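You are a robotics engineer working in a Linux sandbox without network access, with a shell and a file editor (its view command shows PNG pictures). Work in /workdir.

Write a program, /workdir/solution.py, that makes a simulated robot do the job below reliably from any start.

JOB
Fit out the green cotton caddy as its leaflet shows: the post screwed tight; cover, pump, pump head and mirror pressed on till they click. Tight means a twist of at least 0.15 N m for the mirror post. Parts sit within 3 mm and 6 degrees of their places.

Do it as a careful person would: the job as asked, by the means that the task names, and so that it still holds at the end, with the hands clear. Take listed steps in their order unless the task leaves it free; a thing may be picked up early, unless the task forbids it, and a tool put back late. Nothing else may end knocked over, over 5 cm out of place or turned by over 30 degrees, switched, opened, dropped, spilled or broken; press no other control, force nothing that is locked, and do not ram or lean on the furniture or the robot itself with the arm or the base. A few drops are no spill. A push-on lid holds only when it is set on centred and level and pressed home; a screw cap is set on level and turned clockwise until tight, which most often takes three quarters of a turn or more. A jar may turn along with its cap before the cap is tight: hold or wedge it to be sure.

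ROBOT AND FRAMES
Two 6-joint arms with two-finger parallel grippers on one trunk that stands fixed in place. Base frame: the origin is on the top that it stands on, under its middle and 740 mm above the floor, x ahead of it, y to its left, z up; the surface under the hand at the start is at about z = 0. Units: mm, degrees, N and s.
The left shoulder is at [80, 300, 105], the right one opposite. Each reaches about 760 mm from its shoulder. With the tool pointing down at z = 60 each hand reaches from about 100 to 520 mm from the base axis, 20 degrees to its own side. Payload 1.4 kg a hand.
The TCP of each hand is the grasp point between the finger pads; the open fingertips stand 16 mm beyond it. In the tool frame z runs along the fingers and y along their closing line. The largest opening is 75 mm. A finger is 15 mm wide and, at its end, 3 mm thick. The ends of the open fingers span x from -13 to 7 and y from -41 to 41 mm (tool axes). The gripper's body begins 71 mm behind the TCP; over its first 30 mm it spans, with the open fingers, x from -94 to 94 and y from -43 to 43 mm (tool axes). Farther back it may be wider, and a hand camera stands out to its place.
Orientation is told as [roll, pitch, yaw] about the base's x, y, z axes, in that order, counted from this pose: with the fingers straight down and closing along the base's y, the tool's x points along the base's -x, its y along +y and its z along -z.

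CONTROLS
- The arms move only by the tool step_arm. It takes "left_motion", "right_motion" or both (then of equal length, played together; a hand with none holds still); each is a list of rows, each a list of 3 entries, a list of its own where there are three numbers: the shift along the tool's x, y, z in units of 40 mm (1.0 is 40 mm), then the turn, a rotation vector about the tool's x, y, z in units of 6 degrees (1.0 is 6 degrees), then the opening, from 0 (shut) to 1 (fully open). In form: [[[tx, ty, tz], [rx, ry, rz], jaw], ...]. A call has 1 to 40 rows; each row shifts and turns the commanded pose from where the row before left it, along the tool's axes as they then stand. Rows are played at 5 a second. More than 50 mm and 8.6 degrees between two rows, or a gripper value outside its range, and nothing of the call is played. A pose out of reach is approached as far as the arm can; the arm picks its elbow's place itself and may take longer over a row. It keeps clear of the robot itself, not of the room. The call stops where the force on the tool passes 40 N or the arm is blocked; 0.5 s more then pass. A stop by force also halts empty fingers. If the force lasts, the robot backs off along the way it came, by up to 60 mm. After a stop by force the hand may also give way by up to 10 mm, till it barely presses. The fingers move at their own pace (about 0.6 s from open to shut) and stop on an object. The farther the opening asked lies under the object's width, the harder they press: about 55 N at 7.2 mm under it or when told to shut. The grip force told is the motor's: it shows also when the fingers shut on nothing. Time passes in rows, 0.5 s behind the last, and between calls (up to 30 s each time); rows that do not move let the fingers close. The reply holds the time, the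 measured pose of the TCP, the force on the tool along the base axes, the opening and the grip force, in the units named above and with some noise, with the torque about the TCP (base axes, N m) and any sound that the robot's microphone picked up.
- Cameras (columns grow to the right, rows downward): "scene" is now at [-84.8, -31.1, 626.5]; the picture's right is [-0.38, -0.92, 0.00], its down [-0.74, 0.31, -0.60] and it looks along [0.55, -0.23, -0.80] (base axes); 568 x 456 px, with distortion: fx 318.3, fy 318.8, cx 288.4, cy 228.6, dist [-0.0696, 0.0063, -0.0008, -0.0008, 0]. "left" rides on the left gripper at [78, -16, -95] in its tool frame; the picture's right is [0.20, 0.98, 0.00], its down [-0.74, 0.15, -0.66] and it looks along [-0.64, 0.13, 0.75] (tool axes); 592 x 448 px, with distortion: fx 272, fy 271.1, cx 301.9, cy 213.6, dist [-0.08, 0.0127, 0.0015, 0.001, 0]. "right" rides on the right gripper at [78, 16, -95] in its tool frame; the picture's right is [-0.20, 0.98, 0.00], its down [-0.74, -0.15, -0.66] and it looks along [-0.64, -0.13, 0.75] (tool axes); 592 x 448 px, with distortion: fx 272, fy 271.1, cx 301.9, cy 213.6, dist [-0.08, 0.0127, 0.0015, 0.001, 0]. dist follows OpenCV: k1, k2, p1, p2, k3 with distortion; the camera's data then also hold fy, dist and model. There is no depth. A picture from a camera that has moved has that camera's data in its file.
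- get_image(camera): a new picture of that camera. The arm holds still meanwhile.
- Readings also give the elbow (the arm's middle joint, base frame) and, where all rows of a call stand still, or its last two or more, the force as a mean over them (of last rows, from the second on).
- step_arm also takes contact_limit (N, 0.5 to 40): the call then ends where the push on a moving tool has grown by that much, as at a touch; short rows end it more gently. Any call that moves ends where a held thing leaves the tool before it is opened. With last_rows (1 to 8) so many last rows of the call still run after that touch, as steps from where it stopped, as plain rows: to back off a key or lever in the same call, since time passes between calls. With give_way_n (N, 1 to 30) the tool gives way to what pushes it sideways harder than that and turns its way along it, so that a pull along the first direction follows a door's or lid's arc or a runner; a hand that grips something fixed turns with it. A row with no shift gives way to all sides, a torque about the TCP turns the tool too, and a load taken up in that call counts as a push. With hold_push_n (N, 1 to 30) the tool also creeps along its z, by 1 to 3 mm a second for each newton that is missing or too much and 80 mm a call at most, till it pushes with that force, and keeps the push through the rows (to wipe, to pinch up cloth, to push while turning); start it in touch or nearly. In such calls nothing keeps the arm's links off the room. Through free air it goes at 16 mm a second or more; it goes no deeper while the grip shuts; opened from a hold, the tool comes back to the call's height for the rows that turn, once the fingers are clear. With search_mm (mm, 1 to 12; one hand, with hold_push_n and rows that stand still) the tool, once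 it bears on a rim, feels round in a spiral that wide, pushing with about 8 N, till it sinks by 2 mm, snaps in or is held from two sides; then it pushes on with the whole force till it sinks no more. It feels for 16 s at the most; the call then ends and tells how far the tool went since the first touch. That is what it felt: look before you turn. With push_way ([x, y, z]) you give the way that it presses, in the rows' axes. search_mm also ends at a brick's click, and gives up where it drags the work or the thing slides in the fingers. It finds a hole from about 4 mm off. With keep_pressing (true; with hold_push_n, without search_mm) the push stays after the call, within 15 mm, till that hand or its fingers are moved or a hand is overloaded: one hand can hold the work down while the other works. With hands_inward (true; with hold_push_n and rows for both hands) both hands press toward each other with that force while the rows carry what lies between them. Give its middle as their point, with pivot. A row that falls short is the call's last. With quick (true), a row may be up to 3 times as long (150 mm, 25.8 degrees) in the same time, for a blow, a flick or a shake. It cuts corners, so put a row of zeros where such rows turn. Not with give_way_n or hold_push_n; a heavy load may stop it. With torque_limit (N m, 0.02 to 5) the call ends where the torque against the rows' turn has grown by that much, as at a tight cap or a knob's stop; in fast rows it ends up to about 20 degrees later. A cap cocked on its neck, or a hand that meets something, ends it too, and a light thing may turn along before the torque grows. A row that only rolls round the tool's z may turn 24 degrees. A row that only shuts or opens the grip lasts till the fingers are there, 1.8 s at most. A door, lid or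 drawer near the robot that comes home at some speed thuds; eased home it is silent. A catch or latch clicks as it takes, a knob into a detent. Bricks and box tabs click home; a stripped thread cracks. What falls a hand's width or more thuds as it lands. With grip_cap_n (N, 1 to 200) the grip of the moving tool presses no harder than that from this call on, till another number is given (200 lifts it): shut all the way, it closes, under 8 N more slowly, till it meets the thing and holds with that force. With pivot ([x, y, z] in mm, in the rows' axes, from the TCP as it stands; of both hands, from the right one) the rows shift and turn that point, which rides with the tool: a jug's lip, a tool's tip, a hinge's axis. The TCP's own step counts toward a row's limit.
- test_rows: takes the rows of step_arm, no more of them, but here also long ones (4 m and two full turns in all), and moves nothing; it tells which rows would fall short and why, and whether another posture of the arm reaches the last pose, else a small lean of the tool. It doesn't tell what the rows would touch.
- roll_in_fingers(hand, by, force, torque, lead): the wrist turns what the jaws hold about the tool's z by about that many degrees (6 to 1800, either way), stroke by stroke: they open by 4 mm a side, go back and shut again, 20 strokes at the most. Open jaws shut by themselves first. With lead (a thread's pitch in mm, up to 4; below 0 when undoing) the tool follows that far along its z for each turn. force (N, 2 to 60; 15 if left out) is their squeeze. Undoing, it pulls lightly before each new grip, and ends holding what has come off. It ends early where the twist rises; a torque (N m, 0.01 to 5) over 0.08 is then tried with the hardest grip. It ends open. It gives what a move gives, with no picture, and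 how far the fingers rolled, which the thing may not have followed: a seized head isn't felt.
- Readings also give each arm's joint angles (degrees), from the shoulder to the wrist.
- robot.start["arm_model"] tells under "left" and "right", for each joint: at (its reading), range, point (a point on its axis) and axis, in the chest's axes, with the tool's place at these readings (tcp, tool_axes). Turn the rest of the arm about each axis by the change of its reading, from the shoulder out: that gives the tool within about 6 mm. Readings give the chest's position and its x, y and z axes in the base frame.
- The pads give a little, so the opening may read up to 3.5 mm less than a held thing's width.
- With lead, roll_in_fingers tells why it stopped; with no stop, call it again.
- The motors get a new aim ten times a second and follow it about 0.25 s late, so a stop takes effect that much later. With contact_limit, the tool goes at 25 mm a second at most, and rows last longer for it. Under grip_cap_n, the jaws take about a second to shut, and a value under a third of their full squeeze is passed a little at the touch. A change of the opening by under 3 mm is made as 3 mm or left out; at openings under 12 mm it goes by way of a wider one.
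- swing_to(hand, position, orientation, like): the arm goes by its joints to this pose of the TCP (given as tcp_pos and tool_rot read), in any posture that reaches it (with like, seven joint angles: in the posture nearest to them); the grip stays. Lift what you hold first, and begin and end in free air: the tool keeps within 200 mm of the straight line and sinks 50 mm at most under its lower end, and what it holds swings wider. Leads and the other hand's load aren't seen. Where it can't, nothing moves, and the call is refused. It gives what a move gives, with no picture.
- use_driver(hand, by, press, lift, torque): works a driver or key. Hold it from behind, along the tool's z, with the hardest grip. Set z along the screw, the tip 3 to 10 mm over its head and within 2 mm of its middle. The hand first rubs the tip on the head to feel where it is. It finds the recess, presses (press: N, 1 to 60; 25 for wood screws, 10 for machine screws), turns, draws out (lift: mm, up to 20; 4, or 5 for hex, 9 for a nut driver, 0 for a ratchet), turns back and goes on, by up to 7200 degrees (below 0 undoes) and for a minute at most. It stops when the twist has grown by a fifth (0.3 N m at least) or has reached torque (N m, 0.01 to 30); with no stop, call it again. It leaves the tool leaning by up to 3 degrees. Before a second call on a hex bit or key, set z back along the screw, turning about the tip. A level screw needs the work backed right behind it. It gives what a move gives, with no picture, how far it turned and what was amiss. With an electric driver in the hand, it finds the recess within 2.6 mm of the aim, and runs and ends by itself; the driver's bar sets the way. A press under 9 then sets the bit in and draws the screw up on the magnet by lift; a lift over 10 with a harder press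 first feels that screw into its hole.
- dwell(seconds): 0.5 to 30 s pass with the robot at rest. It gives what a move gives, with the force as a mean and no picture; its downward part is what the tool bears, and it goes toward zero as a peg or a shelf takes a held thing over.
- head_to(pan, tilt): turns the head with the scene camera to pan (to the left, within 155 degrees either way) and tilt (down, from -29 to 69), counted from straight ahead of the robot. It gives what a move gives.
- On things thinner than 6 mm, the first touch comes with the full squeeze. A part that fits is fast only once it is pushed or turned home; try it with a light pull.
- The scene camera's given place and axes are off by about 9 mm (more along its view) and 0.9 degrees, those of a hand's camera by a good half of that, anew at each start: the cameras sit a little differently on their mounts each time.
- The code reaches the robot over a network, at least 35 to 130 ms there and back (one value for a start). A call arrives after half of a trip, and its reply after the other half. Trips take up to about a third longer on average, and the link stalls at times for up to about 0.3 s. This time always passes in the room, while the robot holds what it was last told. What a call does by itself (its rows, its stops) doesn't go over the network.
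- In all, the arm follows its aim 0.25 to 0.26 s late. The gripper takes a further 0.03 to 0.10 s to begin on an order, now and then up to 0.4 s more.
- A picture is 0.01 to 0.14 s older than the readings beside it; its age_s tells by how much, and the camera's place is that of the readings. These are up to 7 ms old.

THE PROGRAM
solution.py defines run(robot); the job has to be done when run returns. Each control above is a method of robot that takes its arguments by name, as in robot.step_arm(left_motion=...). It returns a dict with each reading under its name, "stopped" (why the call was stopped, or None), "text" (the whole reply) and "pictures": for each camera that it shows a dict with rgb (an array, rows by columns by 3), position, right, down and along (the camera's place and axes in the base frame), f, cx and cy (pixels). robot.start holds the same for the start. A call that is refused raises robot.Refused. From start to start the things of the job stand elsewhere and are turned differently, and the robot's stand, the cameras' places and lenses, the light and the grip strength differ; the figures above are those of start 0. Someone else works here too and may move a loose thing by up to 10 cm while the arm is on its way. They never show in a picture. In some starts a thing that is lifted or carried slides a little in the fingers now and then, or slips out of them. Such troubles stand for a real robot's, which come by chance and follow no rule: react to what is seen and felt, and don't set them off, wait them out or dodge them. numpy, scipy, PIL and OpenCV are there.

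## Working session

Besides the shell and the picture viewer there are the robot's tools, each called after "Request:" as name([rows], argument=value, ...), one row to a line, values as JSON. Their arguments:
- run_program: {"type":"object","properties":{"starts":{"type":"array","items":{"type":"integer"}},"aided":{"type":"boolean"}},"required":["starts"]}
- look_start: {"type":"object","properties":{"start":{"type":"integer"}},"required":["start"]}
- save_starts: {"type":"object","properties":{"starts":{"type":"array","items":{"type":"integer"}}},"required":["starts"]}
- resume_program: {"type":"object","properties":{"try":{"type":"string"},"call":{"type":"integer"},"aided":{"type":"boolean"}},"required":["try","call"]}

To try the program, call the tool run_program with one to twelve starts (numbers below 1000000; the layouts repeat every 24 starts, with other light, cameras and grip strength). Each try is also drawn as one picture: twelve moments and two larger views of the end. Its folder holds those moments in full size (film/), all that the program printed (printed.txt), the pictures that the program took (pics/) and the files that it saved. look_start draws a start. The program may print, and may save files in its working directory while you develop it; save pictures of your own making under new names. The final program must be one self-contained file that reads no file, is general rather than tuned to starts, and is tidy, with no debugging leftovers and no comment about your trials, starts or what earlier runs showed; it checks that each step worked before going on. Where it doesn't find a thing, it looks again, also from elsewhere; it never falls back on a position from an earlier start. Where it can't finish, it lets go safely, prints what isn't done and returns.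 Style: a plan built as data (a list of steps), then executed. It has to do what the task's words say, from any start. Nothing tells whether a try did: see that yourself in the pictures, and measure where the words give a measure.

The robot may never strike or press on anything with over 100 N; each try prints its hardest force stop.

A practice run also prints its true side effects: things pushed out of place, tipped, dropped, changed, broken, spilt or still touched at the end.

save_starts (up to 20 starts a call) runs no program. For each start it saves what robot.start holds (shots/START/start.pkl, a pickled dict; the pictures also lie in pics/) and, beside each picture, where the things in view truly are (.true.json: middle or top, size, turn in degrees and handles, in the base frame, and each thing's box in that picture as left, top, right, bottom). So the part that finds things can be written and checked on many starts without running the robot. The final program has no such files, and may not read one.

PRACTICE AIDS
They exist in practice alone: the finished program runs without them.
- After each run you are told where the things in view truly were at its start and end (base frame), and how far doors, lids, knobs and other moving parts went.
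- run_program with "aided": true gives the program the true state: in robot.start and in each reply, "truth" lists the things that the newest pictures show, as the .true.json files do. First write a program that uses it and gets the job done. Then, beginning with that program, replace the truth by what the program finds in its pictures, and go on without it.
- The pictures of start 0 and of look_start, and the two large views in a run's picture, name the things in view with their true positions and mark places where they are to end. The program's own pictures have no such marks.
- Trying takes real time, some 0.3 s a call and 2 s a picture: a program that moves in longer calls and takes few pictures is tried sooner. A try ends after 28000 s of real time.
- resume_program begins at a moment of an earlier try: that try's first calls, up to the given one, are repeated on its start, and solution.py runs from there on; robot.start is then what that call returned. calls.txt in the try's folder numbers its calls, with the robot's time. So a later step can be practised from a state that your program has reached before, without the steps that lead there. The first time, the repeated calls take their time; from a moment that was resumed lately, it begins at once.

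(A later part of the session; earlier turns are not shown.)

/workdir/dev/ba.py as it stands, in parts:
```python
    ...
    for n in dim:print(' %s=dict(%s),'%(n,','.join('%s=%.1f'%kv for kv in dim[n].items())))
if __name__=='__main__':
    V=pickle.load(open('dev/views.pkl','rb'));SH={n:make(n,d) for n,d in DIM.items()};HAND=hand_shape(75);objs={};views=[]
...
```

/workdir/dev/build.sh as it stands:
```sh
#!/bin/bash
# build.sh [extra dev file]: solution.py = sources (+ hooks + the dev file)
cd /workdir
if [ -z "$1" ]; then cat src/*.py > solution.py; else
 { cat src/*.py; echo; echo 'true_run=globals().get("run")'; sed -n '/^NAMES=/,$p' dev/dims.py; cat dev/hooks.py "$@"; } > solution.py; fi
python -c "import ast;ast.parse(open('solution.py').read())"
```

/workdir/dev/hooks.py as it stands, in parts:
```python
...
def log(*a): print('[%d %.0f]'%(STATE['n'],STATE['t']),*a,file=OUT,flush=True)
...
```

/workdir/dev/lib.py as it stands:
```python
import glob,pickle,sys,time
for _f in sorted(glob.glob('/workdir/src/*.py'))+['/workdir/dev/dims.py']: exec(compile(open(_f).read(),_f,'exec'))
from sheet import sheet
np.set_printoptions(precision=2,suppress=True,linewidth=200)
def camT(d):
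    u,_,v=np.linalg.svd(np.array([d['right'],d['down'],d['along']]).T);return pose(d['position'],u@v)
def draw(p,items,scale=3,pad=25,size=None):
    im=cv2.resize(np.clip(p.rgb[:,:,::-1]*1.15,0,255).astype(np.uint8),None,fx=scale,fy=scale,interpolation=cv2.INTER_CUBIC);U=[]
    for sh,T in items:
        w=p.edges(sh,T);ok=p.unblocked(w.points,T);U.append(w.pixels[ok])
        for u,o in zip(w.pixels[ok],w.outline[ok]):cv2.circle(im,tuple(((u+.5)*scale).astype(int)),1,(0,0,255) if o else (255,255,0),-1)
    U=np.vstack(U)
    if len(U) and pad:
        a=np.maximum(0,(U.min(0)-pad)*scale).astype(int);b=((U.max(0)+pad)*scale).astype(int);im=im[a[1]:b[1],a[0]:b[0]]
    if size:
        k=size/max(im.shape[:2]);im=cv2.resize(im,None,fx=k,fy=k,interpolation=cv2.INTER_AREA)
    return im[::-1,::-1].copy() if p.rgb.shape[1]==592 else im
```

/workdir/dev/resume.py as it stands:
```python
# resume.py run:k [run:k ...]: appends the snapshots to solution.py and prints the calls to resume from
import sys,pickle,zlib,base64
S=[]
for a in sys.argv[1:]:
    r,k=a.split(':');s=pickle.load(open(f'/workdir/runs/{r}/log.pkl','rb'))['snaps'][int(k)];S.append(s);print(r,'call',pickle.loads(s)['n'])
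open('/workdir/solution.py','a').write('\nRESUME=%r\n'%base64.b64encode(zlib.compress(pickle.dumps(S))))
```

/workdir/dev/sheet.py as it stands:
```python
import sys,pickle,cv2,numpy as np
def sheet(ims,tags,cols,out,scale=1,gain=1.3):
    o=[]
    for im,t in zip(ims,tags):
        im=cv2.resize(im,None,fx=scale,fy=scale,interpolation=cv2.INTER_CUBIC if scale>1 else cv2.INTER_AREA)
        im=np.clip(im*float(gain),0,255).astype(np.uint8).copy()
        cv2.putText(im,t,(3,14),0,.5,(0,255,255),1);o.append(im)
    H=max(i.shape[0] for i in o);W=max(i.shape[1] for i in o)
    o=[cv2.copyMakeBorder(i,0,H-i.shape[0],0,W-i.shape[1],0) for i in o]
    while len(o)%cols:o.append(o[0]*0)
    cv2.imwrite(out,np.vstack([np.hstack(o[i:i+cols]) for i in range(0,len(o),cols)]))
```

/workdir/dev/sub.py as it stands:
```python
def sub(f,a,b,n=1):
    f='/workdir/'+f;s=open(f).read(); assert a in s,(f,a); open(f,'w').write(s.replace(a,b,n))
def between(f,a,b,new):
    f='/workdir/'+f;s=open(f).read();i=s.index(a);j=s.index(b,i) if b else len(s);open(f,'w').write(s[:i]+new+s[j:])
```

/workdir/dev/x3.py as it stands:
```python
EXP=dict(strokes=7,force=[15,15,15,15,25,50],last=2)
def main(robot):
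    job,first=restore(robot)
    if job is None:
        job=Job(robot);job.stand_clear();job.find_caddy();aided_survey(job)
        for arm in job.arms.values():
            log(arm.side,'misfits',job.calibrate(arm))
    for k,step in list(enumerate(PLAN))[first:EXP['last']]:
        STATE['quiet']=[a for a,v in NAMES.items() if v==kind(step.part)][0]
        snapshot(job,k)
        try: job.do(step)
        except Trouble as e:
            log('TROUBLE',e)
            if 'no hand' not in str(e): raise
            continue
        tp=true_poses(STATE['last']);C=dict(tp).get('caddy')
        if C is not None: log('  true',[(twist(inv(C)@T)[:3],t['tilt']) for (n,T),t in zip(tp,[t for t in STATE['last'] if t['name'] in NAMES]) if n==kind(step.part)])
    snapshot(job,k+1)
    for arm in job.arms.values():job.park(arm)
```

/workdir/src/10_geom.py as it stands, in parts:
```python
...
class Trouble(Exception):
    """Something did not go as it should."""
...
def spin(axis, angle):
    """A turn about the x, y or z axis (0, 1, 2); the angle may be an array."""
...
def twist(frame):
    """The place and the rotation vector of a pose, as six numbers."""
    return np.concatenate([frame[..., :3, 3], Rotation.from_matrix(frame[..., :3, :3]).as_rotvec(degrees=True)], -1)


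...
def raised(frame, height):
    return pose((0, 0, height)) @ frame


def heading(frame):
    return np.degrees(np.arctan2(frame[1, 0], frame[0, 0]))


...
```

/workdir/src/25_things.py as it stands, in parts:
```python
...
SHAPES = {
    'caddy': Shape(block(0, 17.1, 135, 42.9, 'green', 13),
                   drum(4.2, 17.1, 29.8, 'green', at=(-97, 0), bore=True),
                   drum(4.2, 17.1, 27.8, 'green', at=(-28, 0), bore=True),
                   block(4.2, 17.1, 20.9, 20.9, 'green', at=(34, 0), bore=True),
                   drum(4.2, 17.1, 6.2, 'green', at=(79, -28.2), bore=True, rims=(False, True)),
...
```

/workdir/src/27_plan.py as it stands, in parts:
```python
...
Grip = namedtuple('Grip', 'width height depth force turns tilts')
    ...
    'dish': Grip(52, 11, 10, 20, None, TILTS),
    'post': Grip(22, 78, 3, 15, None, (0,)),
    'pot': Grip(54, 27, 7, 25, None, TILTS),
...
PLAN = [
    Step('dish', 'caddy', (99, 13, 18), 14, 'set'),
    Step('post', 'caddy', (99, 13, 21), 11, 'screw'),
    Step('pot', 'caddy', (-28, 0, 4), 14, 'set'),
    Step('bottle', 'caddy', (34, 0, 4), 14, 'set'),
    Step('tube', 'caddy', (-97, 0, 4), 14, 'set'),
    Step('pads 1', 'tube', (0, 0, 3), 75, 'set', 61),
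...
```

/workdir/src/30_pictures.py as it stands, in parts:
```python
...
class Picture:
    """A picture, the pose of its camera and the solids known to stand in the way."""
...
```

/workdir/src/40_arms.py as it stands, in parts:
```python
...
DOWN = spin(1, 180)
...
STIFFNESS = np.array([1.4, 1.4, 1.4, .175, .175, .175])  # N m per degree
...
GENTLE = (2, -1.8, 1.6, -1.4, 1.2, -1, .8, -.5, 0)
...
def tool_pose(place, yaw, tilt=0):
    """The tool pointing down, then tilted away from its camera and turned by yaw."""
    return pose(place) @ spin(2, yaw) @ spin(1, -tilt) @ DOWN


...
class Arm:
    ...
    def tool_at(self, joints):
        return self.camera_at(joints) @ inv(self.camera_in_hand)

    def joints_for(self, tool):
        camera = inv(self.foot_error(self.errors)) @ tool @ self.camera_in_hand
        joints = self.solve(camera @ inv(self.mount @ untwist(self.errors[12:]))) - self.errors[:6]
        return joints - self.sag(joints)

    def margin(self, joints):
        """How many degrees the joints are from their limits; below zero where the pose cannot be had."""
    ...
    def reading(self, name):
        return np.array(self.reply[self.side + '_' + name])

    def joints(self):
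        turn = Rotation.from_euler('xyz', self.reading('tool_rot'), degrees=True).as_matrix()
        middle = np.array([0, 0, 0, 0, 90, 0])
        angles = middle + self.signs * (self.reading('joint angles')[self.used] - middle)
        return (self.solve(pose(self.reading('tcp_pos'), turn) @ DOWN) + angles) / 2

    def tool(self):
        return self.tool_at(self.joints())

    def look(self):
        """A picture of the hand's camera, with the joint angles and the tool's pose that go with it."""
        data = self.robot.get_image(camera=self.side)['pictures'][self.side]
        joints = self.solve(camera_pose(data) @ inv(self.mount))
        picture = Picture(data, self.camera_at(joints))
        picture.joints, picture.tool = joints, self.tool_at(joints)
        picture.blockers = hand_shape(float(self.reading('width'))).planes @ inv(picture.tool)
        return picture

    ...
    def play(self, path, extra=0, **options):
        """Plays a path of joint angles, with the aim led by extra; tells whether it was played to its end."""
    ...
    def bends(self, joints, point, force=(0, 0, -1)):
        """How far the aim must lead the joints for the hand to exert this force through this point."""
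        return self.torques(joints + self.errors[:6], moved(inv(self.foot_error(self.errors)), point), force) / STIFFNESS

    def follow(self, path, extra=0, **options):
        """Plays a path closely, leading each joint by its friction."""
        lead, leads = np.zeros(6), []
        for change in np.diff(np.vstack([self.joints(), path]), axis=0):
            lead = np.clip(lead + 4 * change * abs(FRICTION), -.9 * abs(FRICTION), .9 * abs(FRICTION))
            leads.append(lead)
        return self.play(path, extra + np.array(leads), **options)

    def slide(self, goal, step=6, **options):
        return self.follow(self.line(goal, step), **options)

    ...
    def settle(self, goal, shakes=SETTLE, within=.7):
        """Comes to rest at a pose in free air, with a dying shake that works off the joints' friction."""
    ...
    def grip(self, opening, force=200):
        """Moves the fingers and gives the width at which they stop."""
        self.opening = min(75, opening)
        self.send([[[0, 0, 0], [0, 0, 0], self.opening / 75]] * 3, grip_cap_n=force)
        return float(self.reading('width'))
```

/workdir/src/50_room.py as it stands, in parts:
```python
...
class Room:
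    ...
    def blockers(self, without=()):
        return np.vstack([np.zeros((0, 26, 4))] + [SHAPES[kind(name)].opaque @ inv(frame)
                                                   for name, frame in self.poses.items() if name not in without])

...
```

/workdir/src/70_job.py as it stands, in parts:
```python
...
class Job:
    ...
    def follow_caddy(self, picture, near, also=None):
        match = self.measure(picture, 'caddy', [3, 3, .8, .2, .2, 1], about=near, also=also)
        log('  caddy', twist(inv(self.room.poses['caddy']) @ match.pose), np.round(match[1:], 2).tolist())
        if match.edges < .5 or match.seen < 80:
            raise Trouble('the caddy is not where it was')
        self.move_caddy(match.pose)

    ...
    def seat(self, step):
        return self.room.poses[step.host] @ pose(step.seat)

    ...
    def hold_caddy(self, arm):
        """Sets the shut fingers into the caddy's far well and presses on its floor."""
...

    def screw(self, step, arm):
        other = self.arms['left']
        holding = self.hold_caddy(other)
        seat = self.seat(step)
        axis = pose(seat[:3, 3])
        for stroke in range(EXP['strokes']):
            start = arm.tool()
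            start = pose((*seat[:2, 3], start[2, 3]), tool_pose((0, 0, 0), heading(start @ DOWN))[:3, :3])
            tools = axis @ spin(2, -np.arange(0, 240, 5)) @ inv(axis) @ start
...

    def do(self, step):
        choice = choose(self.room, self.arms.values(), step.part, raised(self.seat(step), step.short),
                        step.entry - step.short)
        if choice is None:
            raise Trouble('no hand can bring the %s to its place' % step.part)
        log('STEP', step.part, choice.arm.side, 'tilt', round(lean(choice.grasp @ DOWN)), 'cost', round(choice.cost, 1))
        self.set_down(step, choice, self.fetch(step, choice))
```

```bash
cd /workdir; sed -n '/holding/,$p' runs/011_start18/out.txt | sed -e "s/'name': 'mirror post', //; s/'size'[^]]*], //" | tr -s ' ' | cut -c1-170
```

```text
[141 292] holding 30 [-0.5 0.5 10. ]
[142 295] turn 0 [ 1. 0.1 0.4 -0. 0.1 -0.5] z 105.8 j6 lag 0.58 [-2.9 -1.3 -1.4] [-1. -2. 9.]
[143 297] turn 0 [ 0.9 0.2 0.4 0.2 0.1 -0.2] z 105.8 j6 lag 0.09 [-4.3 -1.8 -1.7] [6. 9. 9.]
[144 299] turn 0 [ 0.7 0. 0.7 -0.1 0.1 -0.1] z 105.6 j6 lag 0.08 [-0.6 0.9 1.3] [-8. -9. 2.]
[145 301] turn 0 [ 0.3 -0.6 0.7 0.1 0.1 -0.2] z 105.6 j6 lag 0.21 [2.3 3.4 3. ] [ 1. -1. 4.]
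[146 303] turn 0 [ 0.1 -0.1 0.6 0.2 -0.1 -0.6] z 105.6 j6 lag 0.48 [2.1 2.4 2.5] [ 3. -7. 8.]
[147 306] turn 0 [-0.1 0.2 0.8 0.1 -0. -0.7] z 105.4 j6 lag 0.69 [1.8 3.3 1.1] [ 2. -15. 7.]
[148 307] turn 0 [ 0.9 -0.3 0.9 0.3 0.1 -0.3] z 105.3 j6 lag 0.21 [2.8 0.4 1.5] [ 7. -10. 4.]
[149 307] post [{'centre': [269.0, -142.0, 75.0], 'yaw': 161.0, 'tilt': 0, 'foot_top_z': [26.0, 123.0]}]
[156 323] measured [-0.3 -0.2 4.9 -0. -0. 0. ] [0.66, 0.92, 204.0] tool [ 1.2 0.1 83.8]
[158 328] width 21.4 10.7
[159 330] turn 1 [-0.2 0.2 0.9 -0.3 0. -0.4] z 104.4 j6 lag 0.37 [-2.5 -2.8 -0.3] [ 4. -9. 6.]
[160 332] turn 1 [ 0.6 0.4 1.3 -0.1 0.2 -0.5] z 104.0 j6 lag 0.43 [-2.9 -1.6 0.3] [-5. 5. 7.]
[161 334] turn 1 [ 0.5 0.3 1.2 -0.2 0.7 -0.3] z 104.1 j6 lag 0.18 [-4.1 -1.8 0.5] [ 3. -8. 9.]
[162 336] turn 1 [ 0.4 0. 1.6 -0.2 0.4 -0.2] z 103.6 j6 lag 0.3 [-3.4 -0.9 1.1] [ -2. -10. 7.]
[163 338] turn 1 [ 0.3 -0.4 1.6 0.2 0.2 -0.2] z 103.7 j6 lag 0.17 [2.9 3.3 3.5] [-6. 4. 6.]
[164 341] turn 1 [ 0.5 -0. 1.8 0.1 -0.2 -0.4] z 103.5 j6 lag 0.15 [2.6 1.4 3.6] [ 2. -5. 7.]
[165 343] turn 1 [ 0.1 -0. 1.8 0.1 0.1 -0.3] z 103.5 j6 lag 0.3 [2.7 2.4 2.3] [-3. 1. 5.]
[166 345] turn 1 [ 0.5 -0.5 1.8 0.2 0.1 -0.4] z 103.5 j6 lag 0.34 [2.7 1.2 2.2] [ -1. -11. 3.]
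[167 345] post [{'centre': [269.0, -142.0, 74.0], 'yaw': -74.0, 'tilt': 0, 'foot_top_z': [26.0, 123.0]}]
[172 356] measured [-0.6 -0. 4. 0.1 -0. 0. ] [0.67, 0.86, 205.0] tool [ 0.1 -0.1 82. ]
[174 360] width 21.4 10.7
[175 362] turn 2 [-0.2 0.3 0.7 -0.1 0.1 -0.4] z 102.6 j6 lag 0.31 [-2.4 -1. 0.4] [-5. 6. 5.]
[176 364] turn 2 [-0.1 0.3 1. -0.5 0.2 -0.1] z 102.4 j6 lag 0.13 [-1.9 -0.8 1.7] [-2. -2. 6.]
[177 367] turn 2 [ 0. 0. 1.2 -0.1 0.2 -0.1] z 102.2 j6 lag 0.14 [-4. -1. 0.4] [-6. -6. 9.]
[178 369] turn 2 [-0.2 0. 1.2 -0.1 0. -0.2] z 102.1 j6 lag 0.18 [-1.6 -0.5 2.1] [10. 2. 1.]
[179 371] turn 2 [-0.5 -0.5 1.4 0.1 -0.1 -0.4] z 101.9 j6 lag 0.41 [4.2 2.9 4.9] [-3. -2. 7.]
[180 373] turn 2 [-0.4 -0.2 1.6 0.3 -0.1 -0. ] z 101.8 j6 lag -0.01 [2.1 3. 3.8] [-9. 3. 11.]
[181 375] turn 2 [-0.4 -0.1 1.5 0.3 -0.2 -0.1] z 101.9 j6 lag 0.06 [2.5 1.5 3. ] [-3. -5. 8.]
[182 377] turn 2 [ 0.3 -0.7 1.6 0.2 -0.1 -0. ] z 101.7 j6 lag -0.1 [3.8 1.1 2.5] [-5. 7. 6.]
[183 377] post [{'centre': [269.0, -142.0, 74.0], 'yaw': 54.0, 'tilt': 0, 'foot_top_z': [25.0, 122.0]}]
[190 393] measured [-0.2 0.3 3.5 0. -0. -0. ] [0.66, 0.9, 206.0] tool [ 0.2 0.7 81. ]
[192 397] width 21.4 14.3
[193 400] turn 3 [-0.2 0.3 0.7 -0.4 -0. -0.7] z 101.6 j6 lag 0.7 [-2.9 -2.3 0.8] [-2. -8. 8.]
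[194 402] turn 3 [ 0.1 0.1 0.7 -0.1 0.1 -0.3] z 101.5 j6 lag 0.26 [-3. -1.2 1.9] [-6. -2. 10.]
[195 404] turn 3 [ 0.2 0.3 1. -0.2 0.3 -0.6] z 101.3 j6 lag 0.49 [-4. -0.6 0.7] [ -3. -10. 9.]
[196 406] turn 3 [ 0.3 -0.1 1. 0. 0.1 -0.4] z 101.3 j6 lag 0.31 [-3.5 0. 1. ] [ 5. -11. 7.]
[197 408] turn 3 [ 0.1 -0.2 1.1 0.1 0.1 -0.7] z 101.1 j6 lag 0.6 [2.7 3.1 3. ] [ 3. -1. 7.]
[198 410] turn 3 [-0.2 -0.1 1.1 -0. -0.4 -0.6] z 101.2 j6 lag 0.43 [2.4 2.4 2.9] [ 2. -5. 7.]
[199 413] turn 3 [-0.5 0.1 1.2 0. -0.1 -0.4] z 101.0 j6 lag 0.4 [3.1 2. 3.1] [-5. -8. 5.]
[200 415] turn 3 [ 0.6 -0.5 1.4 0.4 -0.1 -0.5] z 100.8 j6 lag 0.34 [3.9 0.3 2.9] [ 7. -8. 6.]
[201 415] post [{'centre': [269.0, -142.0, 73.0], 'yaw': -177.0, 'tilt': 0, 'foot_top_z': [25.0, 122.0]}]
[207 428] measured [-0.3 0.3 3. 0.1 -0. -0. ] [0.65, 0.89, 206.0] tool [-0.1 0.8 80.6]
[209 432] width 21.4 14.3
[210 434] turn 4 [-0.7 0.3 0.6 -0.2 -0.1 -0.5] z 101.1 j6 lag 0.39 [-2.6 -2.2 1.3] [-5. 10. 3.]
[211 436] turn 4 [ 0.4 0.4 0.9 -0.2 -0.1 -0.4] z 100.8 j6 lag 0.48 [-5. -1.5 0.4] [ 1. -11. 8.]
[212 439] turn 4 [ 0.4 -0. 0.9 0. 0.2 -0.5] z 100.8 j6 lag 0.42 [-2.1 -1.3 0.8] [ 1. 5. 10.]
[213 441] turn 4 [ 0.6 0. 1.1 0.1 0.4 -0.3] z 100.6 j6 lag 0.21 [-4.2 -0.9 0.6] [ -4. -14. 7.]
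[214 443] turn 4 [ 0.1 0.1 1.1 0.2 0.1 -0.4] z 100.6 j6 lag 0.28 [2.2 2.2 2.6] [2. 1. 6.]
[215 445] turn 4 [-0.2 -0.1 1.2 -0. 0. -0. ] z 100.5 j6 lag 0.12 [3.7 2.1 4.1] [0. 1. 6.]
[216 447] turn 4 [-0.5 -0. 1.3 0.4 -0.4 -0.4] z 100.4 j6 lag 0.22 [1.5 2.3 2.5] [ 2. -16. 2.]
[217 450] turn 4 [ 0.6 -0.4 1.7 0.7 0.1 -0.6] z 100.0 j6 lag 0.67 [3.7 0.9 3.3] [ 3. -11. 8.]
[218 450] post [{'centre': [269.0, -142.0, 72.0], 'yaw': -51.0, 'tilt': 0, 'foot_top_z': [24.0, 121.0]}]
[224 463] measured [-0.7 -0.3 2.1 0.1 0. -0. ] [0.64, 0.87, 205.0] tool [-0.9 0.6 78.8]
[226 467] width 21.4 23.9
[227 469] turn 5 [ 0. 0.3 0.7 -0.3 0.2 -0.4] z 99.3 j6 lag 0.24 [-3.3 -3.2 1. ] [ 8. -15. 7.]
[228 471] turn 5 [ 0.2 0.6 0.8 -0.1 0.1 -0.5] z 99.3 j6 lag 0.38 [-2.2 -2.9 -0.3] [-6. 6. 7.]
[229 473] turn 5 [ 0.2 0. 1. -0.3 0.4 -0.4] z 99.1 j6 lag 0.38 [-4.8 -0.4 0.6] [-11. -23. 7.]
[230 475] turn 5 [ 0.2 0.2 1.2 0.3 0.4 -0.5] z 98.8 j6 lag 0.19 [-1.9 -1.2 2.4] [13. -2. 5.]
[231 478] turn 5 [ 0.2 0.1 1.1 0. -0.1 -0.3] z 98.9 j6 lag 0.19 [3.5 2.8 3.2] [-15. -1. 5.]
[232 480] turn 5 [ 0. 0.1 1.3 0.3 -0. -0.6] z 98.8 j6 lag 0.39 [3.3 1.8 4.8] [ 9. -10. 6.]
[233 482] turn 5 [-0.2 0.3 1.5 0.3 -0.2 -0.4] z 98.6 j6 lag 0.28 [2.5 2.2 3.2] [-3. -9. 4.]
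[234 484] turn 5 [ 1.1 -0.4 1.6 0.2 -0. -0.5] z 98.4 j6 lag 0.31 [ 2.7 -0.3 3.1] [ 4. -3. 6.]
[235 484] post [{'centre': [270.0, -142.0, 72.0], 'yaw': 81.0, 'tilt': 0, 'foot_top_z': [23.0, 120.0]}]
[241 498] measured [-0.3 0.3 1.7 -0. 0.1 0. ] [0.66, 0.91, 205.0] tool [ 0.2 0.9 77.3]
[243 501] width 21.1 50.8
[244 503] turn 6 [-0.1 0.2 0.7 -0.5 -0. 0.1] z 97.9 j6 lag -0.1 [-4.3 -2.5 0.3] [ 18. -36. 8.]
[245 505] turn 6 [ 0.5 0.1 0.8 -0.4 0.2 -0.4] z 97.7 j6 lag 0.52 [-3.8 -1.6 1.1] [-6. -9. 7.]
[246 507] turn 6 [ 0.3 0.1 1. -0.2 0.5 -0.9] z 97.6 j6 lag 0.75 [-3.4 -1.3 0.8] [ 8. 7. 15.]
[247 509] turn 6 [-0.4 0.2 0.9 0.1 0.4 -2.9] z 97.6 j6 lag 2.39 [-0.9 0.2 2.1] [ 8. 8. 39.]
[248 512] turn 6 [-1.1 0.1 1. -0.1 -0.2 -3.3] z 97.6 j6 lag 2.97 [0. 1. 2.3] [ 0. -7. 43.]
[249 514] turn 6 [-0.2 -0.1 1. 0.1 -0.3 -3.3] z 97.6 j6 lag 2.87 [2.9 2.1 3.9] [ 21. -21. 38.]
[250 516] turn 6 [ 0.5 0.1 1.1 -0. -0.2 -2.5] z 97.5 j6 lag 2.2 [2.4 2. 3.2] [ 4. -20. 37.]
[251 518] turn 6 [ 1.9 -0.7 1.3 -0.2 -0.1 -2.7] z 97.3 j6 lag 2.32 [4.3 0.7 2.7] [ 12. -28. 40.]
[252 518] post [{'centre': [270.0, -142.0, 71.0], 'yaw': -30.0, 'tilt': 0, 'foot_top_z': [23.0, 120.0]}]
[258 532] measured [ 0.1 0.4 1.3 0. -0. -0. ] [0.66, 0.89, 205.0] tool [ 0.3 0.3 76.7]
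[263 538] caddy [ 0.7 0.2 0.2 -0. 0.1 -0.1] [0.8, 0.95, 362.0]
[263 538] seated [-0.7 0.8 -0.4 -0.3 -0. 0. ] [0.66, 0.98, 159.0]
[263 538] true [(array([98.6, 12.4, 23. ]), 0)]
[263 538] SNAP 2
[267 554] real s 313
```

```bash
cd /workdir; cat > /tmp/e.py <<'E'
exec(open('/workdir/dev/sub.py').read())
between('src/70_job.py','    def screw(self','    def do(self','''    def stroke(self, arm, foot, way):
        """The joint angles that turn the tool round the upright through this point, as far as the arm can."""
        level = tool_pose((*foot[:2], arm.tool()[2, 3]), heading(arm.tool() @ DOWN))
        path = arm.joints_for(level @ spin(2, way * np.arange(0, 250, 6)))
        return path[:np.argmax(np.r_[arm.margin(path), 0][1:] < 4) + 1]

    def screw(self, step, arm):
        """Turns the post clockwise, stroke by stroke, until the wrist bends under the twist."""
        other = self.arms['left']
        holding = self.hold_caddy(other)
        foot = self.seat(step)[:3, 3]
        for number in range(14):
            path = self.stroke(arm, foot, 1)
            for part in np.array_split(path, 1 + len(path) // 11):
                part = np.vstack([part, part[-1:]])
                arm.follow(part, 3 * arm.bends(part, foot))
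                bend = (arm.target - arm.joints())[5] * STIFFNESS[5]
                log('  turn', number, 'z', round(arm.tool()[2, 3], 1), 'twist', round(bend, 2), arm.reading('ft_torque') * 100)
                if bend > .24:
                    other.slide(raised(holding, 40))
                    return
            arm.play(arm.joints()[None])
            arm.grip(40)
            arm.follow(self.stroke(arm, foot, -1))
            arm.settle(arm.tool_at(arm.target), GENTLE, 2)
            arm.grip(0, 45)
            arm.grip(0, 45)
        raise Trouble('the post does not get tight')

''')
sub('src/27_plan.py',"(99, 13, 18), 14,","(99, 13, 19), 14,")
sub('src/27_plan.py',"(99, 13, 21), 11,","(99, 13, 22.4), 10,")
sub('src/27_plan.py',"'post': Grip(22, 78, 3, 15,","'post': Grip(22, 78, 3, 30,")
sub('dev/x3.py',"last=2","last=15")
E
python /tmp/e.py; dev/build.sh dev/x3.py; python dev/resume.py 011_start18:2
```

```text
011_start18 call 263
```

Request:
resume_program(try="011_start18", call=263, aided=true)

```text
start 18: the program ran to its end; ended at 714 s after 98 calls; force stops 0; side effects: cc tube is still touched; picture: runs/012_start18/film.png
truly, at the start (base frame, mm): caddy base middle [260.0, -42.0, 16.0], turned -92.0 degrees; ring dish middle [360.0, -75.0, 7.0], turned -76.0 degrees; pad tube middle [284.0, 148.0, 39.0], turned -92.0 degrees; bud pot middle [424.0, 7.0, 20.0], turned -92.0 degrees; toner bottle middle [454.0, 141.0, 35.0], turned -82.0 degrees; cotton pad stack middle [192.0, 171.0, 15.0], turned -103.0 degrees; cotton pad stack middle [362.0, 194.0, 15.0], turned -72.0 degrees; cotton bud bundle middle [453.0, 72.0, 36.0], turned -92.0 degrees; tube lid middle [371.0, 102.0, 14.0], turned -90.0 degrees; face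 brush middle [334.0, -305.0, 78.0], turned -79.0 degrees; cream spatula middle [384.0, -295.0, 68.0], turned 15.0 degrees; mirror post middle [221.0, -230.0, 49.0], turned -96.0 degrees; toner pump middle [284.0, -315.0, 39.0], turned -79.0 degrees; bud cover middle [452.0, -89.0, 27.0], turned -79.0 degrees; pump head middle [462.0, -206.0, 11.0], turned -69.0 degrees; swivel mirror middle [439.0, -285.0, 84.0], turned -79.0 degrees
truly, at the end (base frame, mm): caddy base middle [261.0, -43.0, 16.0], turned -92.0 degrees; ring dish middle [270.0, -141.0, 25.0], turned -75.0 degrees; pad tube middle [264.0, 54.0, 61.0], turned -109.0 degrees; bud pot middle [262.0, -15.0, 25.0], turned -92.0 degrees; toner bottle middle [259.0, -77.0, 40.0], turned 177.0 degrees; cotton pad stack middle [192.0, 171.0, 15.0], turned -103.0 degrees; cotton pad stack middle [362.0, 194.0, 15.0], turned -72.0 degrees; cotton bud bundle middle [453.0, 72.0, 36.0], turned -92.0 degrees; tube lid middle [371.0, 102.0, 14.0], turned -90.0 degrees; face brush middle [334.0, -305.0, 78.0], turned -79.0 degrees; cream spatula middle [383.0, -295.0, 68.0], turned 15.0 degrees; mirror post middle [270.0, -142.0, 71.0], turned -30.0 degrees; toner pump middle [284.0, -315.0, 39.0], turned -79.0 degrees; bud cover middle [452.0, -89.0, 27.0], turned -79.0 degrees; pump head middle [462.0, -206.0, 11.0], turned -69.0 degrees; swivel mirror middle [439.0, -285.0, 84.0], turned -79.0 degrees
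ep, choice))
    ~~~~~~~~~~~~~^^^^^^^^^^^^^^^^^^^^^^^^^^^^^^^^^^^^^^^^
  File "solution.py", line 1188, in set_down
    held, goal = self.aim_at_seat(step, choice, held)
                 ~~~~~~~~~~~~~~~~^^^^^^^^^^^^^^^^^^^^
  File "solution.py", line 1179, in aim_at_seat
    self.follow_caddy(picture, self.seat(step), shape.opaque @ inv(picture.tool @ held))
    ~~~~~~~~~~~~~~~~~^^^^^^^^^^^^^^^^^^^^^^^^^^^^^^^^^^^^^^^^^^^^^^^^^^^^^^^^^^^^^^^^^^^
  File "solution.py", line 1112, in follow_caddy
    raise Trouble('the caddy is not where it was')
<run_path>.Trouble: the caddy is not where it was
```

```bash
cd /workdir; grep -v '^  \|Trace' runs/012_start18/out.txt | tr -s ' ' | cut -c1-150; ls runs/012_start18/pics | tail -14 | grep png
```

```text
[263 538] SNAP 2
[263 538] STEP pot right tilt 10 cost 4.1
[269 553] part [ 0.8 0. -1. 0.1 0. 0. ] [0.64, 0.9, 296.0]
[273 563] part [-0.7 -0.6 -0.2 0. 0. 0. ] [0.62, 0.87, 301.0]
[275 565] part [-1.4 -0.5 0.1 -0.1 -0. 0. ] [0.59, 0.89, 346.0]
[275 565] grasp off [ 1.8 -0.2 1.4 -0.1 0.2 0.1]
[277 569] width 52.6 24.5
[279 570] held [-0.3 -0.4 -0. 0. -0.3 0. ] [0.58, 0.82, 391.0]
[284 582] held [-0. -0. 0.1 0. 0.1 -0. ] [0.57, 0.73, 391.0]
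[284 582] caddy [-1.1 0. -0.1 0.3 0.1 0.1] [0.61, 0.95, 490.0]
[284 582] hover [ 0.8 0.3 23.1 -0.3 -0.3 -0.1]
[288 590] held [ 0. 0. -0. -0. 0. 0.] [0.56, 0.72, 391.0]
[288 590] caddy [-0.5 -0.5 -0.1 0.1 0.1 0.1] [0.6, 0.95, 515.0]
[288 590] hover [ 1.2 -1. 18.4 -0.3 -0.3 -0.1]
[292 598] held [ 0. 0. -0. 0. -0. -0.] [0.56, 0.75, 391.0]
[292 598] caddy [ 0.1 0.3 -0.1 0.1 0. -0. ] [0.6, 0.93, 516.0]
[292 598] hover [ 0.1 -0.1 19. -0. -0. -0.3]
[293 601] down 10 [-1. 1. 11.9] [-1.2 -0.1 2. ]
[294 602] down 0 [-0.7 0.8 2.8] [-0.5 -0.4 1.5]
[295 603] push 3 [-0.2 0.6 0.5] [0.9 1.6 3.5]
[296 604] push 0 [-0.6 0.7 0.7] [1.1 1.4 0.1]
[297 604] held [ 0. -0. 0. 0.1 0.1 -0. ] [0.56, 0.71, 313.0]
[301 609] caddy [ 0.5 0.7 0.3 0.1 -0. -0.1] [0.63, 0.95, 531.0]
[301 609] seated [-0.2 -0. 0.7 -0.7 -0.3 0. ] [0.62, 0.82, 264.0]
[301 609] true [(array([-28., 0., 5.]), 0)]
[301 609] SNAP 3
[301 609] STEP bottle left tilt 15 cost 3.8
[307 622] part [-0.7 0.3 -2.1 0. -0. 0.4] [0.55, 0.87, 201.0]
[311 632] part [-0.9 1.6 -0.8 -0. 0. -0.5] [0.6, 0.88, 207.0]
[313 634] part [-0.5 0.2 0.6 -0. -0. -0.6] [0.48, 0.82, 248.0]
[313 634] grasp off [-0.9 0.1 -2.4 -0.2 -0.4 -0.4]
[315 638] width 39.4 26.8
[317 638] held [-2. -0.1 -2.7 -0.7 -0.2 -0.4] [0.5, 0.81, 280.0]
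[324 654] held [ 1.2 -0.1 -1. -0.2 -1.7 -0.7] [0.48, 0.72, 284.0]
[324 654] caddy [ 0.8 -1.1 0.5 -0.1 -0.2 0. ] [0.78, 0.83, 219.0]
[324 654] hover [-1.8 -1.7 22.7 1.4 0.1 0.8]
[328 662] held [-0.1 0.1 0.2 -0.4 0. 0. ] [0.49, 0.69, 284.0]
[328 662] caddy [-0.3 -0.1 -0.3 -0.1 -0.1 0. ] [0.8, 0.88, 214.0]
[328 662] hover [-0. 0.2 18.4 -0.3 0.3 0. ]
[329 664] down 10 [1.4 1.2 9.9] [ 1.3 -3.2 0.8]
[330 666] down 0 [2. 0.8 1.5] [-1.4 -0.3 1.6]
[331 667] push 3 [1.4 0.6 0.2] [ 1.1 -3. 4.1]
[332 668] push 0 [1.5 0.6 0.4] [ 0.5 -1.6 1.3]
[333 668] held [ 0.5 -0.2 -0.2 0.5 0.8 0.3] [0.45, 0.63, 242.0]
[337 672] caddy [-0.3 -0. 0.2 -0. -0. -0.1] [0.8, 0.63, 241.0]
[337 672] seated [ 0.4 -0.1 -1.7 -1.7 -0.4 -0.5] [0.55, 0.64, 196.0]
[337 672] true [(array([34. , -0.8, 5. ]), 0)]
[337 672] SNAP 4
[337 672] STEP tube left tilt 10 cost 1.7
[342 679] part [-1.2 -0.5 0.2 0. 0. 0. ] [0.72, 0.87, 205.0]
[346 688] part [ 0.9 -0.6 0.1 -0. -0. 0. ] [0.71, 0.87, 210.0]
[348 691] part [ 0.7 -0.3 -0.2 -0. 0. -0. ] [0.72, 0.87, 242.0]
[348 691] grasp off [-0.2 -0.8 -0.9 0. -0. 0.3]
[350 694] width 56.9 11.9
[352 695] held [-0. 0.2 -2. 0. -0.4 -0. ] [0.77, 0.89, 244.0]
[357 706] held [ 0.1 -0.1 -0.1 0. 0. -0. ] [0.8, 0.75, 244.0]
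[357 706] caddy [ 1. 0.5 -0.5 0. 0.1 -0. ] [0.51, 0.65, 480.0]
[357 706] hover [-0.4 -1.2 22.2 -0.2 0. 0.1]
[361 714] held [-0. 0. 0. -0. 0.1 0. ] [0.79, 0.73, 244.0]
[361 714] caddy [ 0. 0.1 0.4 0.1 -0.1 0. ] [0.5, 0.6, 488.0]
[361 714] TROUBLE the caddy is not where it was
<run_path>.Trouble: the caddy is not where it was

[361 714] real s 129
387_left.png
392_left.png
396_left.png
398_left.png
402_left.png
408_left.png
412_left.png
```

```bash
cd /workdir; cat > dev/show.py <<'E'
# show.py run call[:name] ... : the fits of those calls drawn on their pictures
from lib import *
def load(run): return pickle.load(open(f'/workdir/runs/{run}/log.pkl','rb'))
def pic(L,d):
    P=L['pics'][d['id']];p=Picture(dict(P['data'],rgb=cv2.imdecode(P['data']['rgb'],1)),d['camera'],d['gain']);p.blockers=d['blockers'].astype(float);p.tool=d['tool'];p.truth=P['truth'];return p
def mosaic(ims,cols,out):
    h=max(i.shape[0] for i in ims);w=max(i.shape[1] for i in ims);M=np.zeros((h*((len(ims)+cols-1)//cols),w*cols,3),np.uint8)
    for k,i in enumerate(ims):M[k//cols*h:k//cols*h+i.shape[0],k%cols*w:k%cols*w+i.shape[1]]=i
    cv2.imwrite('/workdir/v/'+out,M)
if __name__=='__main__':
    L=load(sys.argv[1]);ims=[];size=640 if len(sys.argv)<7 else 440
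    for a in sys.argv[2:]:
        n,*nm=a.split(':');F={f['name']:f for f in L['fits'] if f['n']==int(n) and (not nm or f['name'] in nm)}
        if not F:
            P=next(p for p in L['pics'] if p['n']==int(n));im=cv2.imdecode(P['data']['rgb'],1)[:,:,::-1];im=im[::-1,::-1] if im.shape[1]==592 else im
            im=cv2.resize(im,None,fx=size/592,fy=size/592)
        else:
            f=list(F.values())[-1];p=pic(L,f['pics'][0])
            if len(F)>1:p.blockers=p.blockers[:10]
            im=draw(p,[(SHAPES[k],g['match'][0]) for k,g in F.items()],3,25 if nm else 0,size)
        im=np.ascontiguousarray(im);cv2.putText(im,a,(4,14),0,.5,(0,255,255));ims.append(im)
    mosaic(ims,2 if len(ims)<5 else 3,'s.png')
E
python dev/show.py 012_start18 292 328 361 337
```

```text
(no output)
```

View /workdir/v/s.png

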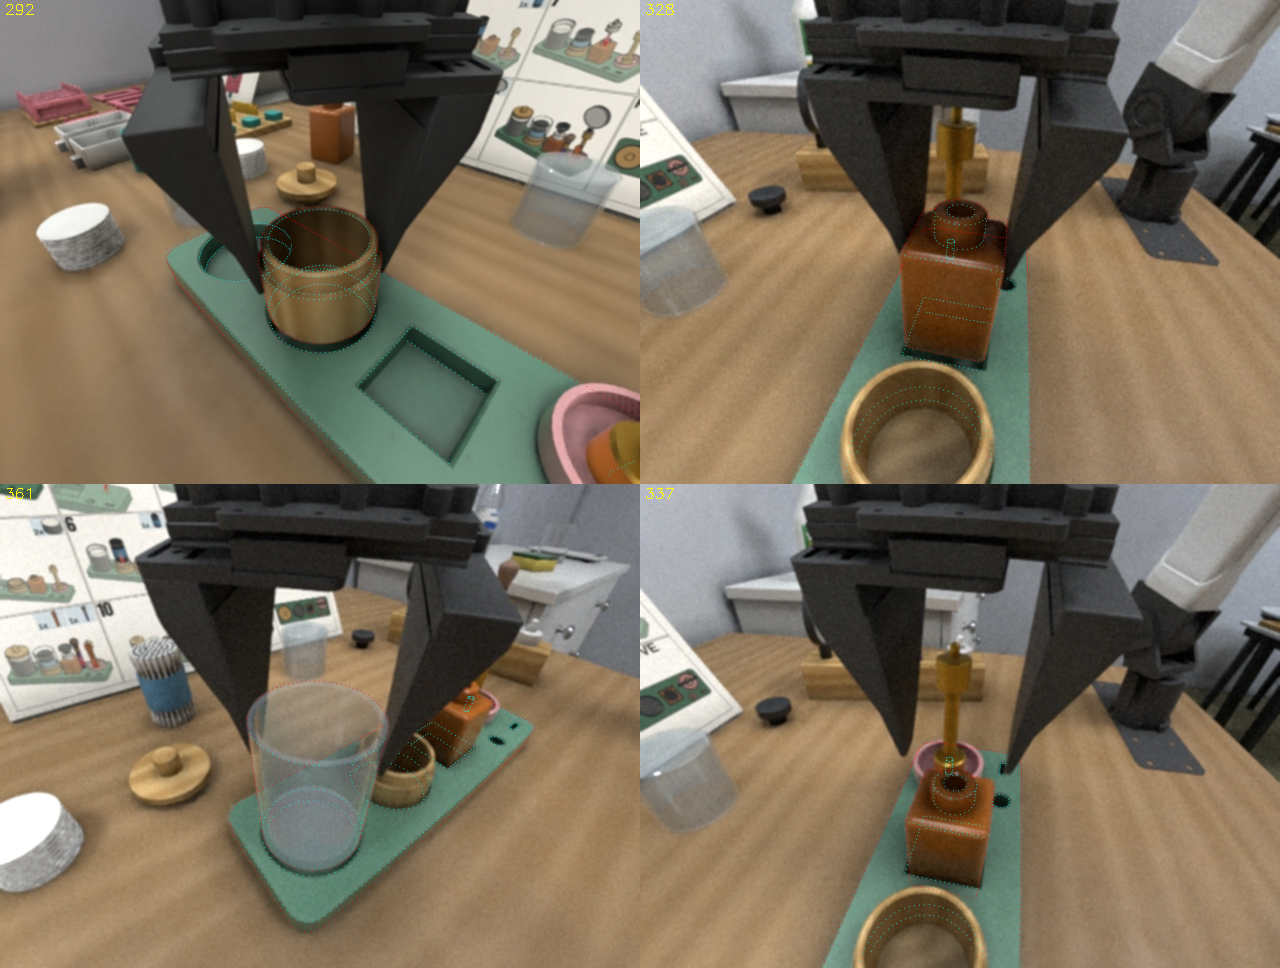

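```bash
cd /workdir; cat > /tmp/e.py <<'E'
exec(open('/workdir/dev/sub.py').read())
sub('src/70_job.py','if match.edges < .5 or match.seen < 80:','if match.edges < .3 or match.seen < 40:')
sub('src/27_plan.py',"(-28, 0, 4)","(-28, 0, 4.5)");sub('src/27_plan.py',"(34, 0, 4)","(34, 0, 4.5)");sub('src/27_plan.py',"(-97, 0, 4)","(-97, 0, 4.5)")
E
python /tmp/e.py; dev/build.sh dev/x3.py; python dev/resume.py 012_start18:4
```

```text
012_start18 call 337
```

Request:
resume_program(try="012_start18", call=337, aided=true)

```text
start 18: the program ran to its end; ended at 1241 s after 335 calls; force stops 0; side effects: none; picture: runs/013_start18/film.png
truly, at the start (base frame, mm): caddy base middle [260.0, -42.0, 16.0], turned -92.0 degrees; ring dish middle [360.0, -75.0, 7.0], turned -76.0 degrees; pad tube middle [284.0, 148.0, 39.0], turned -92.0 degrees; bud pot middle [424.0, 7.0, 20.0], turned -92.0 degrees; toner bottle middle [454.0, 141.0, 35.0], turned -82.0 degrees; cotton pad stack middle [192.0, 171.0, 15.0], turned -103.0 degrees; cotton pad stack middle [362.0, 194.0, 15.0], turned -72.0 degrees; cotton bud bundle middle [453.0, 72.0, 36.0], turned -92.0 degrees; tube lid middle [371.0, 102.0, 14.0], turned -90.0 degrees; face brush middle [334.0, -305.0, 78.0], turned -79.0 degrees; cream spatula middle [384.0, -295.0, 68.0], turned 15.0 degrees; mirror post middle [221.0, -230.0, 49.0], turned -96.0 degrees; toner pump middle [284.0, -315.0, 39.0], turned -79.0 degrees; bud cover middle [452.0, -89.0, 27.0], turned -79.0 degrees; pump head middle [462.0, -206.0, 11.0], turned -69.0 degrees; swivel mirror middle [439.0, -285.0, 84.0], turned -79.0 degrees
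truly, at the end (base frame, mm): caddy base middle [261.0, -43.0, 16.0], turned -92.0 degrees; ring dish middle [270.0, -141.0, 25.0], turned -75.0 degrees; pad tube middle [264.0, 54.0, 44.0], turned -109.0 degrees; bud pot middle [261.0, -15.0, 25.0], turned -92.0 degrees; toner bottle middle [259.0, -77.0, 40.0], turned 177.0 degrees; cotton pad stack middle [263.0, 54.0, 24.0], turned -140.0 degrees; cotton pad stack middle [263.0, 55.0, 54.0], turned -105.0 degrees; cotton bud bundle middle [261.0, -15.0, 45.0], turned -120.0 degrees; tube lid middle [263.0, 54.0, 90.0], turned -108.0 degrees; face brush middle [333.0, -305.0, 78.0], turned -79.0 degrees; cream spatula middle [383.0, -295.0, 68.0], turned 15.0 degrees; mirror post middle [270.0, -142.0, 71.0], turned -30.0 degrees; toner pump middle [259.0, -77.0, 58.0], turned -42.0 degrees; bud cover middle [261.0, -15.0, 62.0], turned -52.0 degrees; pump head middle [206.0, -200.0, 13.0], turned -67.0 degrees; swivel mirror middle [438.0, -285.0, 84.0], turned -79.0 degrees
lution.py", line 1333, in run
    try: main(Spy(robot))
         ~~~~^^^^^^^^^^^^
  File "solution.py", line 1346, in main
    try: job.do(step)
         ~~~~~~^^^^^^
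  File "solution.py", line 1262, in do
    self.set_down(step, choice, self.fetch(step, choice))
                                ~~~~~~~~~~^^^^^^^^^^^^^^
  File "solution.py", line 1154, in fetch
    self.follow_part(picture, name, 1.5)
    ~~~~~~~~~~~~~~~~^^^^^^^^^^^^^^^^^^^^
  File "solution.py", line 1123, in follow_part
    raise Trouble('the %s is not where it was' % name)
<run_path>.Trouble: the spatula is not where it was
```

```bash
cd /workdir; grep -v '^  \|Trace' runs/013_start18/out.txt | grep -v 'SNAP\| caddy \[' | awk '/ held \[/{h=$0;next} /grasp off/{next} /hover/{hv=$0;next} /down/{if(hv){print h;print hv;hv=""}} /seated/{print h} {print}' | tr -s ' ' | cut -c1-140 | grep -v ' part \['
```

```text
[337 672] STEP tube left tilt 10 cost 1.7
[350 694] width 56.9 11.0
[365 722] held [-0. 0. 0.1 -0. 0. 0. ] [0.8, 0.72, 246.0]
[365 722] hover [-0.2 -0.2 18.2 -0. 0.1 -0.1]
[366 724] down 10 [-0.7 -0.3 10.5] [ 1.1 0.9 -0.4]
[367 726] down 0 [-1.4 0.3 0.6] [ 0.6 -0.2 2.8]
[368 727] push 3 [-1. -0.2 0.6] [0.5 0.7 1.9]
[369 728] push 0 [-1. -0.5 0.7] [ 0. -0.1 -0.2]
[370 728] held [ 0. -0. -0. 0.1 0.1 -0. ] [0.8, 0.7, 185.0]
[374 732] seated [-0.3 -0.4 0.8 -0.2 -0.1 -0. ] [0.78, 0.64, 154.0]
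[374 732] true [(array([-98. , -0.4, 5. ]), 0)]
[374 732] STEP pads 1 left tilt 5 cost 4.1
[387 757] width 49.1 6.3
[404 788] held [-0.1 -0. 0.1 0.1 -0. -0. ] [0.7, 0.85, 164.0]
[404 788] hover [ 0.4 0.8 79.7 0.2 -0.1 -0.1]
[405 789] down 71 [-0.1 1. 72. ] [ 2.5 -2.8 2.8]
[406 791] down 61 [-0. 1. 63.5] [-0.9 -0.3 1.6]
[407 791] held [-0.1 0. 0.1 -0.1 -0.1 0. ] [0.62, 0.86, 164.0]
[411 795] seated [ 0.5 -0.4 0.6 -0.1 0.2 0. ] [0.8, 0.88, 74.0]
[411 795] true [(array([-97. , -0.4, 9. ]), 0), (array([-240.4, 92.7, 0. ]), 0)]
[411 795] STEP pads 2 left tilt 5 cost 3.9
[422 816] width 48.8 9.2
[441 853] held [ 0.1 -0. -0.2 0. 0.2 0. ] [0.66, 0.85, 162.0]
[441 853] hover [-1. 0.3 50.4 -0.3 0.1 0.2]
[442 855] down 41 [ 0.1 0.3 42.5] [ 2.4 -1.3 1.8]
[443 856] down 31 [-1.7 -0.3 29.6] [ 0.4 -0.5 0.7]
[444 856] held [-0. -0. -0. 0. 0. -0.] [0.58, 0.85, 161.0]
[448 860] seated [-0.3 0.2 -0.3 0.5 -0. -0. ] [0.66, 0.97, 127.0]
[448 860] true [(array([-97. , -0.4, 9. ]), 0), (array([-98. , -1.4, 39. ]), 0)]
[448 860] STEP bundle left tilt 10 cost 2.9
[459 878] width 39.8 9.9
[475 908] held [ 0. -0. -0. -0.1 0. 0. ] [0.49, 0.6, 251.0]
[475 908] hover [ 0.5 0.1 42.7 0.1 0.3 -0. ]
[476 910] down 33 [-0. 0. 33.2] [ 3.1 -5.2 2.6]
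[477 914] down 0 [-0.4 0.1 1.2] [-0.1 -0.5 3.2]
[478 915] push 3 [-0.3 -0.2 1.3] [ 1. -2.1 4.1]
[479 916] push 0 [-0.1 -0.2 1.4] [-1.3 1.5 -1.3]
[480 916] held [ 0.8 0.2 -0.6 0.8 0.6 -0.2] [0.44, 0.48, 157.0]
[484 920] seated [-1. 0.3 1.2 0.7 2.6 -0. ] [0.41, 0.63, 129.0]
[484 920] true [(array([-28., -1., 9.]), 0)]
[484 920] STEP pump right tilt 15 cost 5.0
[498 949] width 28.1 50.8
[519 990] held [ 0. 0. -0. -0. -0. 0.] [0.56, 0.74, 188.0]
[519 990] hover [ 0.8 0.7 45.2 -0.1 -0.1 -0. ]
[520 992] down 36 [-0.4 0.2 36.6] [3. 2.5 2.3]
[521 995] down 0 [ 0.5 1. -0. ] [-0.7 0.7 1.1]
[522 996] push 5 [-0. 0.6 -1.4] [-2.2 0.2 3. ]
[523 997] push 10 [-0.4 0.4 -2.7] [-0.3 0.9 6.8]
[524 999] push 15 [ 0.8 1.9 -10.6] [0.6 0.9 7.6]
[525 1000] push 20 [ 1.6 2.6 -11.1] [ 0.6 1.1 12.8]
[526 1001] SAYS step_arm None heard: snap
[526 1001] push 25 [ 1.5 3.1 -12.3] [ 2.6 2.4 18. ]
[527 1002] push 30 [ 3. 5. -14.2] [ 0.2 1. 21. ]
[528 1003] push 0 [ 1.2 -0.4 -6.8] [ 0.2 0.6 -2.8]
[529 1003] TRUTH toner bottle [259.0, -77.0, 40.0] -> [258.0, -77.0, 43.0] yaw 178.0 tilt 1
[533 1008] TRUTH toner bottle [258.0, -77.0, 43.0] -> [259.0, -77.0, 40.0] yaw 178.0 tilt 0
[529 1003] held [-0.2 -0.2 0.3 0.8 -0.8 -0.2] [0.48, 0.67, 149.0]
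[533 1008] seated [ -0.1 0.3 -10.1 -0.2 0.2 0. ] [0.71, 0.95, 128.0]
[533 1008] true [(array([34. , -0.8, 23. ]), 0)]
[533 1008] STEP cover right tilt 10 cost 2.5
[545 1028] width 53.0 30.5
[563 1062] held [-0. -0. 0. 0. -0. -0.] [0.71, 0.97, 215.0]
[563 1062] hover [-0.4 1.1 50.5 0.2 0.1 -0.1]
[564 1064] down 42 [-1.2 0.6 42.3] [1. 1.6 1.6]
[565 1068] down 0 [-1.2 -0.3 1.5] [2.9 4.4 3.7]
[566 1069] push 5 [-0.9 -0.1 1. ] [0.6 1.7 4.4]
[567 1070] push 10 [-0.7 -0.1 -0. ] [-0.4 -0.5 10.1]
[568 1072] SAYS step_arm None heard: snap
[568 1072] push 15 [-0.7 -0.7 -1.1] [-2.3 -2. 12.5]
[569 1073] push 20 [-0.7 -1.4 -1.9] [ 1.3 1.6 18.6]
[570 1074] push 25 [ 0.9 -1.4 -3.4] [ 0.7 1.1 22.6]
[571 1075] push 30 [ 2. -1.8 -6.4] [ 0.4 0.2 25.6]
[572 1076] push 0 [-1.7 -1.4 -0. ] [0.4 0.2 1.1]
[573 1076] held [-0.2 -0. -0.2 0.3 0.7 -0. ] [0.72, 0.83, 217.0]
[577 1080] seated [-0.5 -0.3 -0. -0.8 0.2 -0. ] [0.8, 0.85, 184.0]
[577 1080] true [(array([-28., -1., 35.]), 0)]
[577 1080] STEP head right tilt 5 cost 2.5
[590 1103] width 32.4 51.0
[607 1135] held [ 0. 0. -0. -0. -0.1 0. ] [0.56, 0.94, 106.0]
[607 1135] hover [ 0.9 0.5 14.2 -0.1 0.3 -0.5]
[608 1137] down 5 [-0.4 -0.5 7. ] [3.9 3. 1.2]
[609 1138] down 0 [-0.3 -0.3 1.4] [0.7 1.4 2.1]
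[610 1139] push 5 [-0.6 -0.7 -0.2] [-1.4 -1.4 2.6]
[611 1140] push 10 [ 0.2 -0.8 -0.7] [1.9 1.4 9. ]
[612 1141] push 15 [ 0.2 -0.7 -1.1] [ 0.2 0.1 14.1]
[613 1142] push 20 [-0.9 -0.8 -1.3] [-1.6 -1.5 15.7]
[614 1144] push 25 [ 0.2 -1. -1.9] [-1.7 -1. 21.6]
[615 1145] push 30 [-0.7 -2.7 -4.1] [ 1.1 0.8 27. ]
[616 1146] push 0 [ 0. -1. -0.] [-1.2 -0.2 -1.4]
[617 1146] held [ 0.1 -0. -0.1 0.1 -0. -0. ] [0.57, 0.95, 111.0]
[621 1150] seated [ 1. -1.6 -5.6 1.5 -0. 0. ] [0.16, 0.0, 91.0]
[621 1150] true [(array([158.8, -49.5, -12. ]), 59)]
[621 1150] STEP lid left tilt 5 cost 2.5
[634 1177] width 16.8 19.4
[653 1212] held [ 0.1 -0. -0.1 0.2 -0. -0. ] [0.67, 0.89, 219.0]
[653 1212] hover [ 0.8 -0.1 12.4 -0.1 -0.1 0.1]
[654 1214] down 0 [0.1 0.4 1.9] [ 0.3 -1.9 1.7]
[655 1215] push 3 [ 1.1 -0.1 0.8] [ 1.3 -1.2 3.4]
[656 1216] push 0 [0.9 0. 1. ] [ 2.6 -2.4 0.9]
[657 1216] held [-0.3 0.1 0.2 0.5 1.1 -0. ] [0.68, 0.88, 219.0]
[661 1220] seated [-0.5 -0. 1.3 -1.7 -0.1 0. ] [0.66, 0.92, 197.0]
[661 1220] true [(array([-97. , -1.4, 76. ]), 0)]
[661 1220] STEP spatula right tilt 10 cost 2.6
[672 1240] TROUBLE the spatula is not where it was
<run_path>.Trouble: the spatula is not where it was

[672 1240] real s 442
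```

View /workdir/runs/013_start18/film.png

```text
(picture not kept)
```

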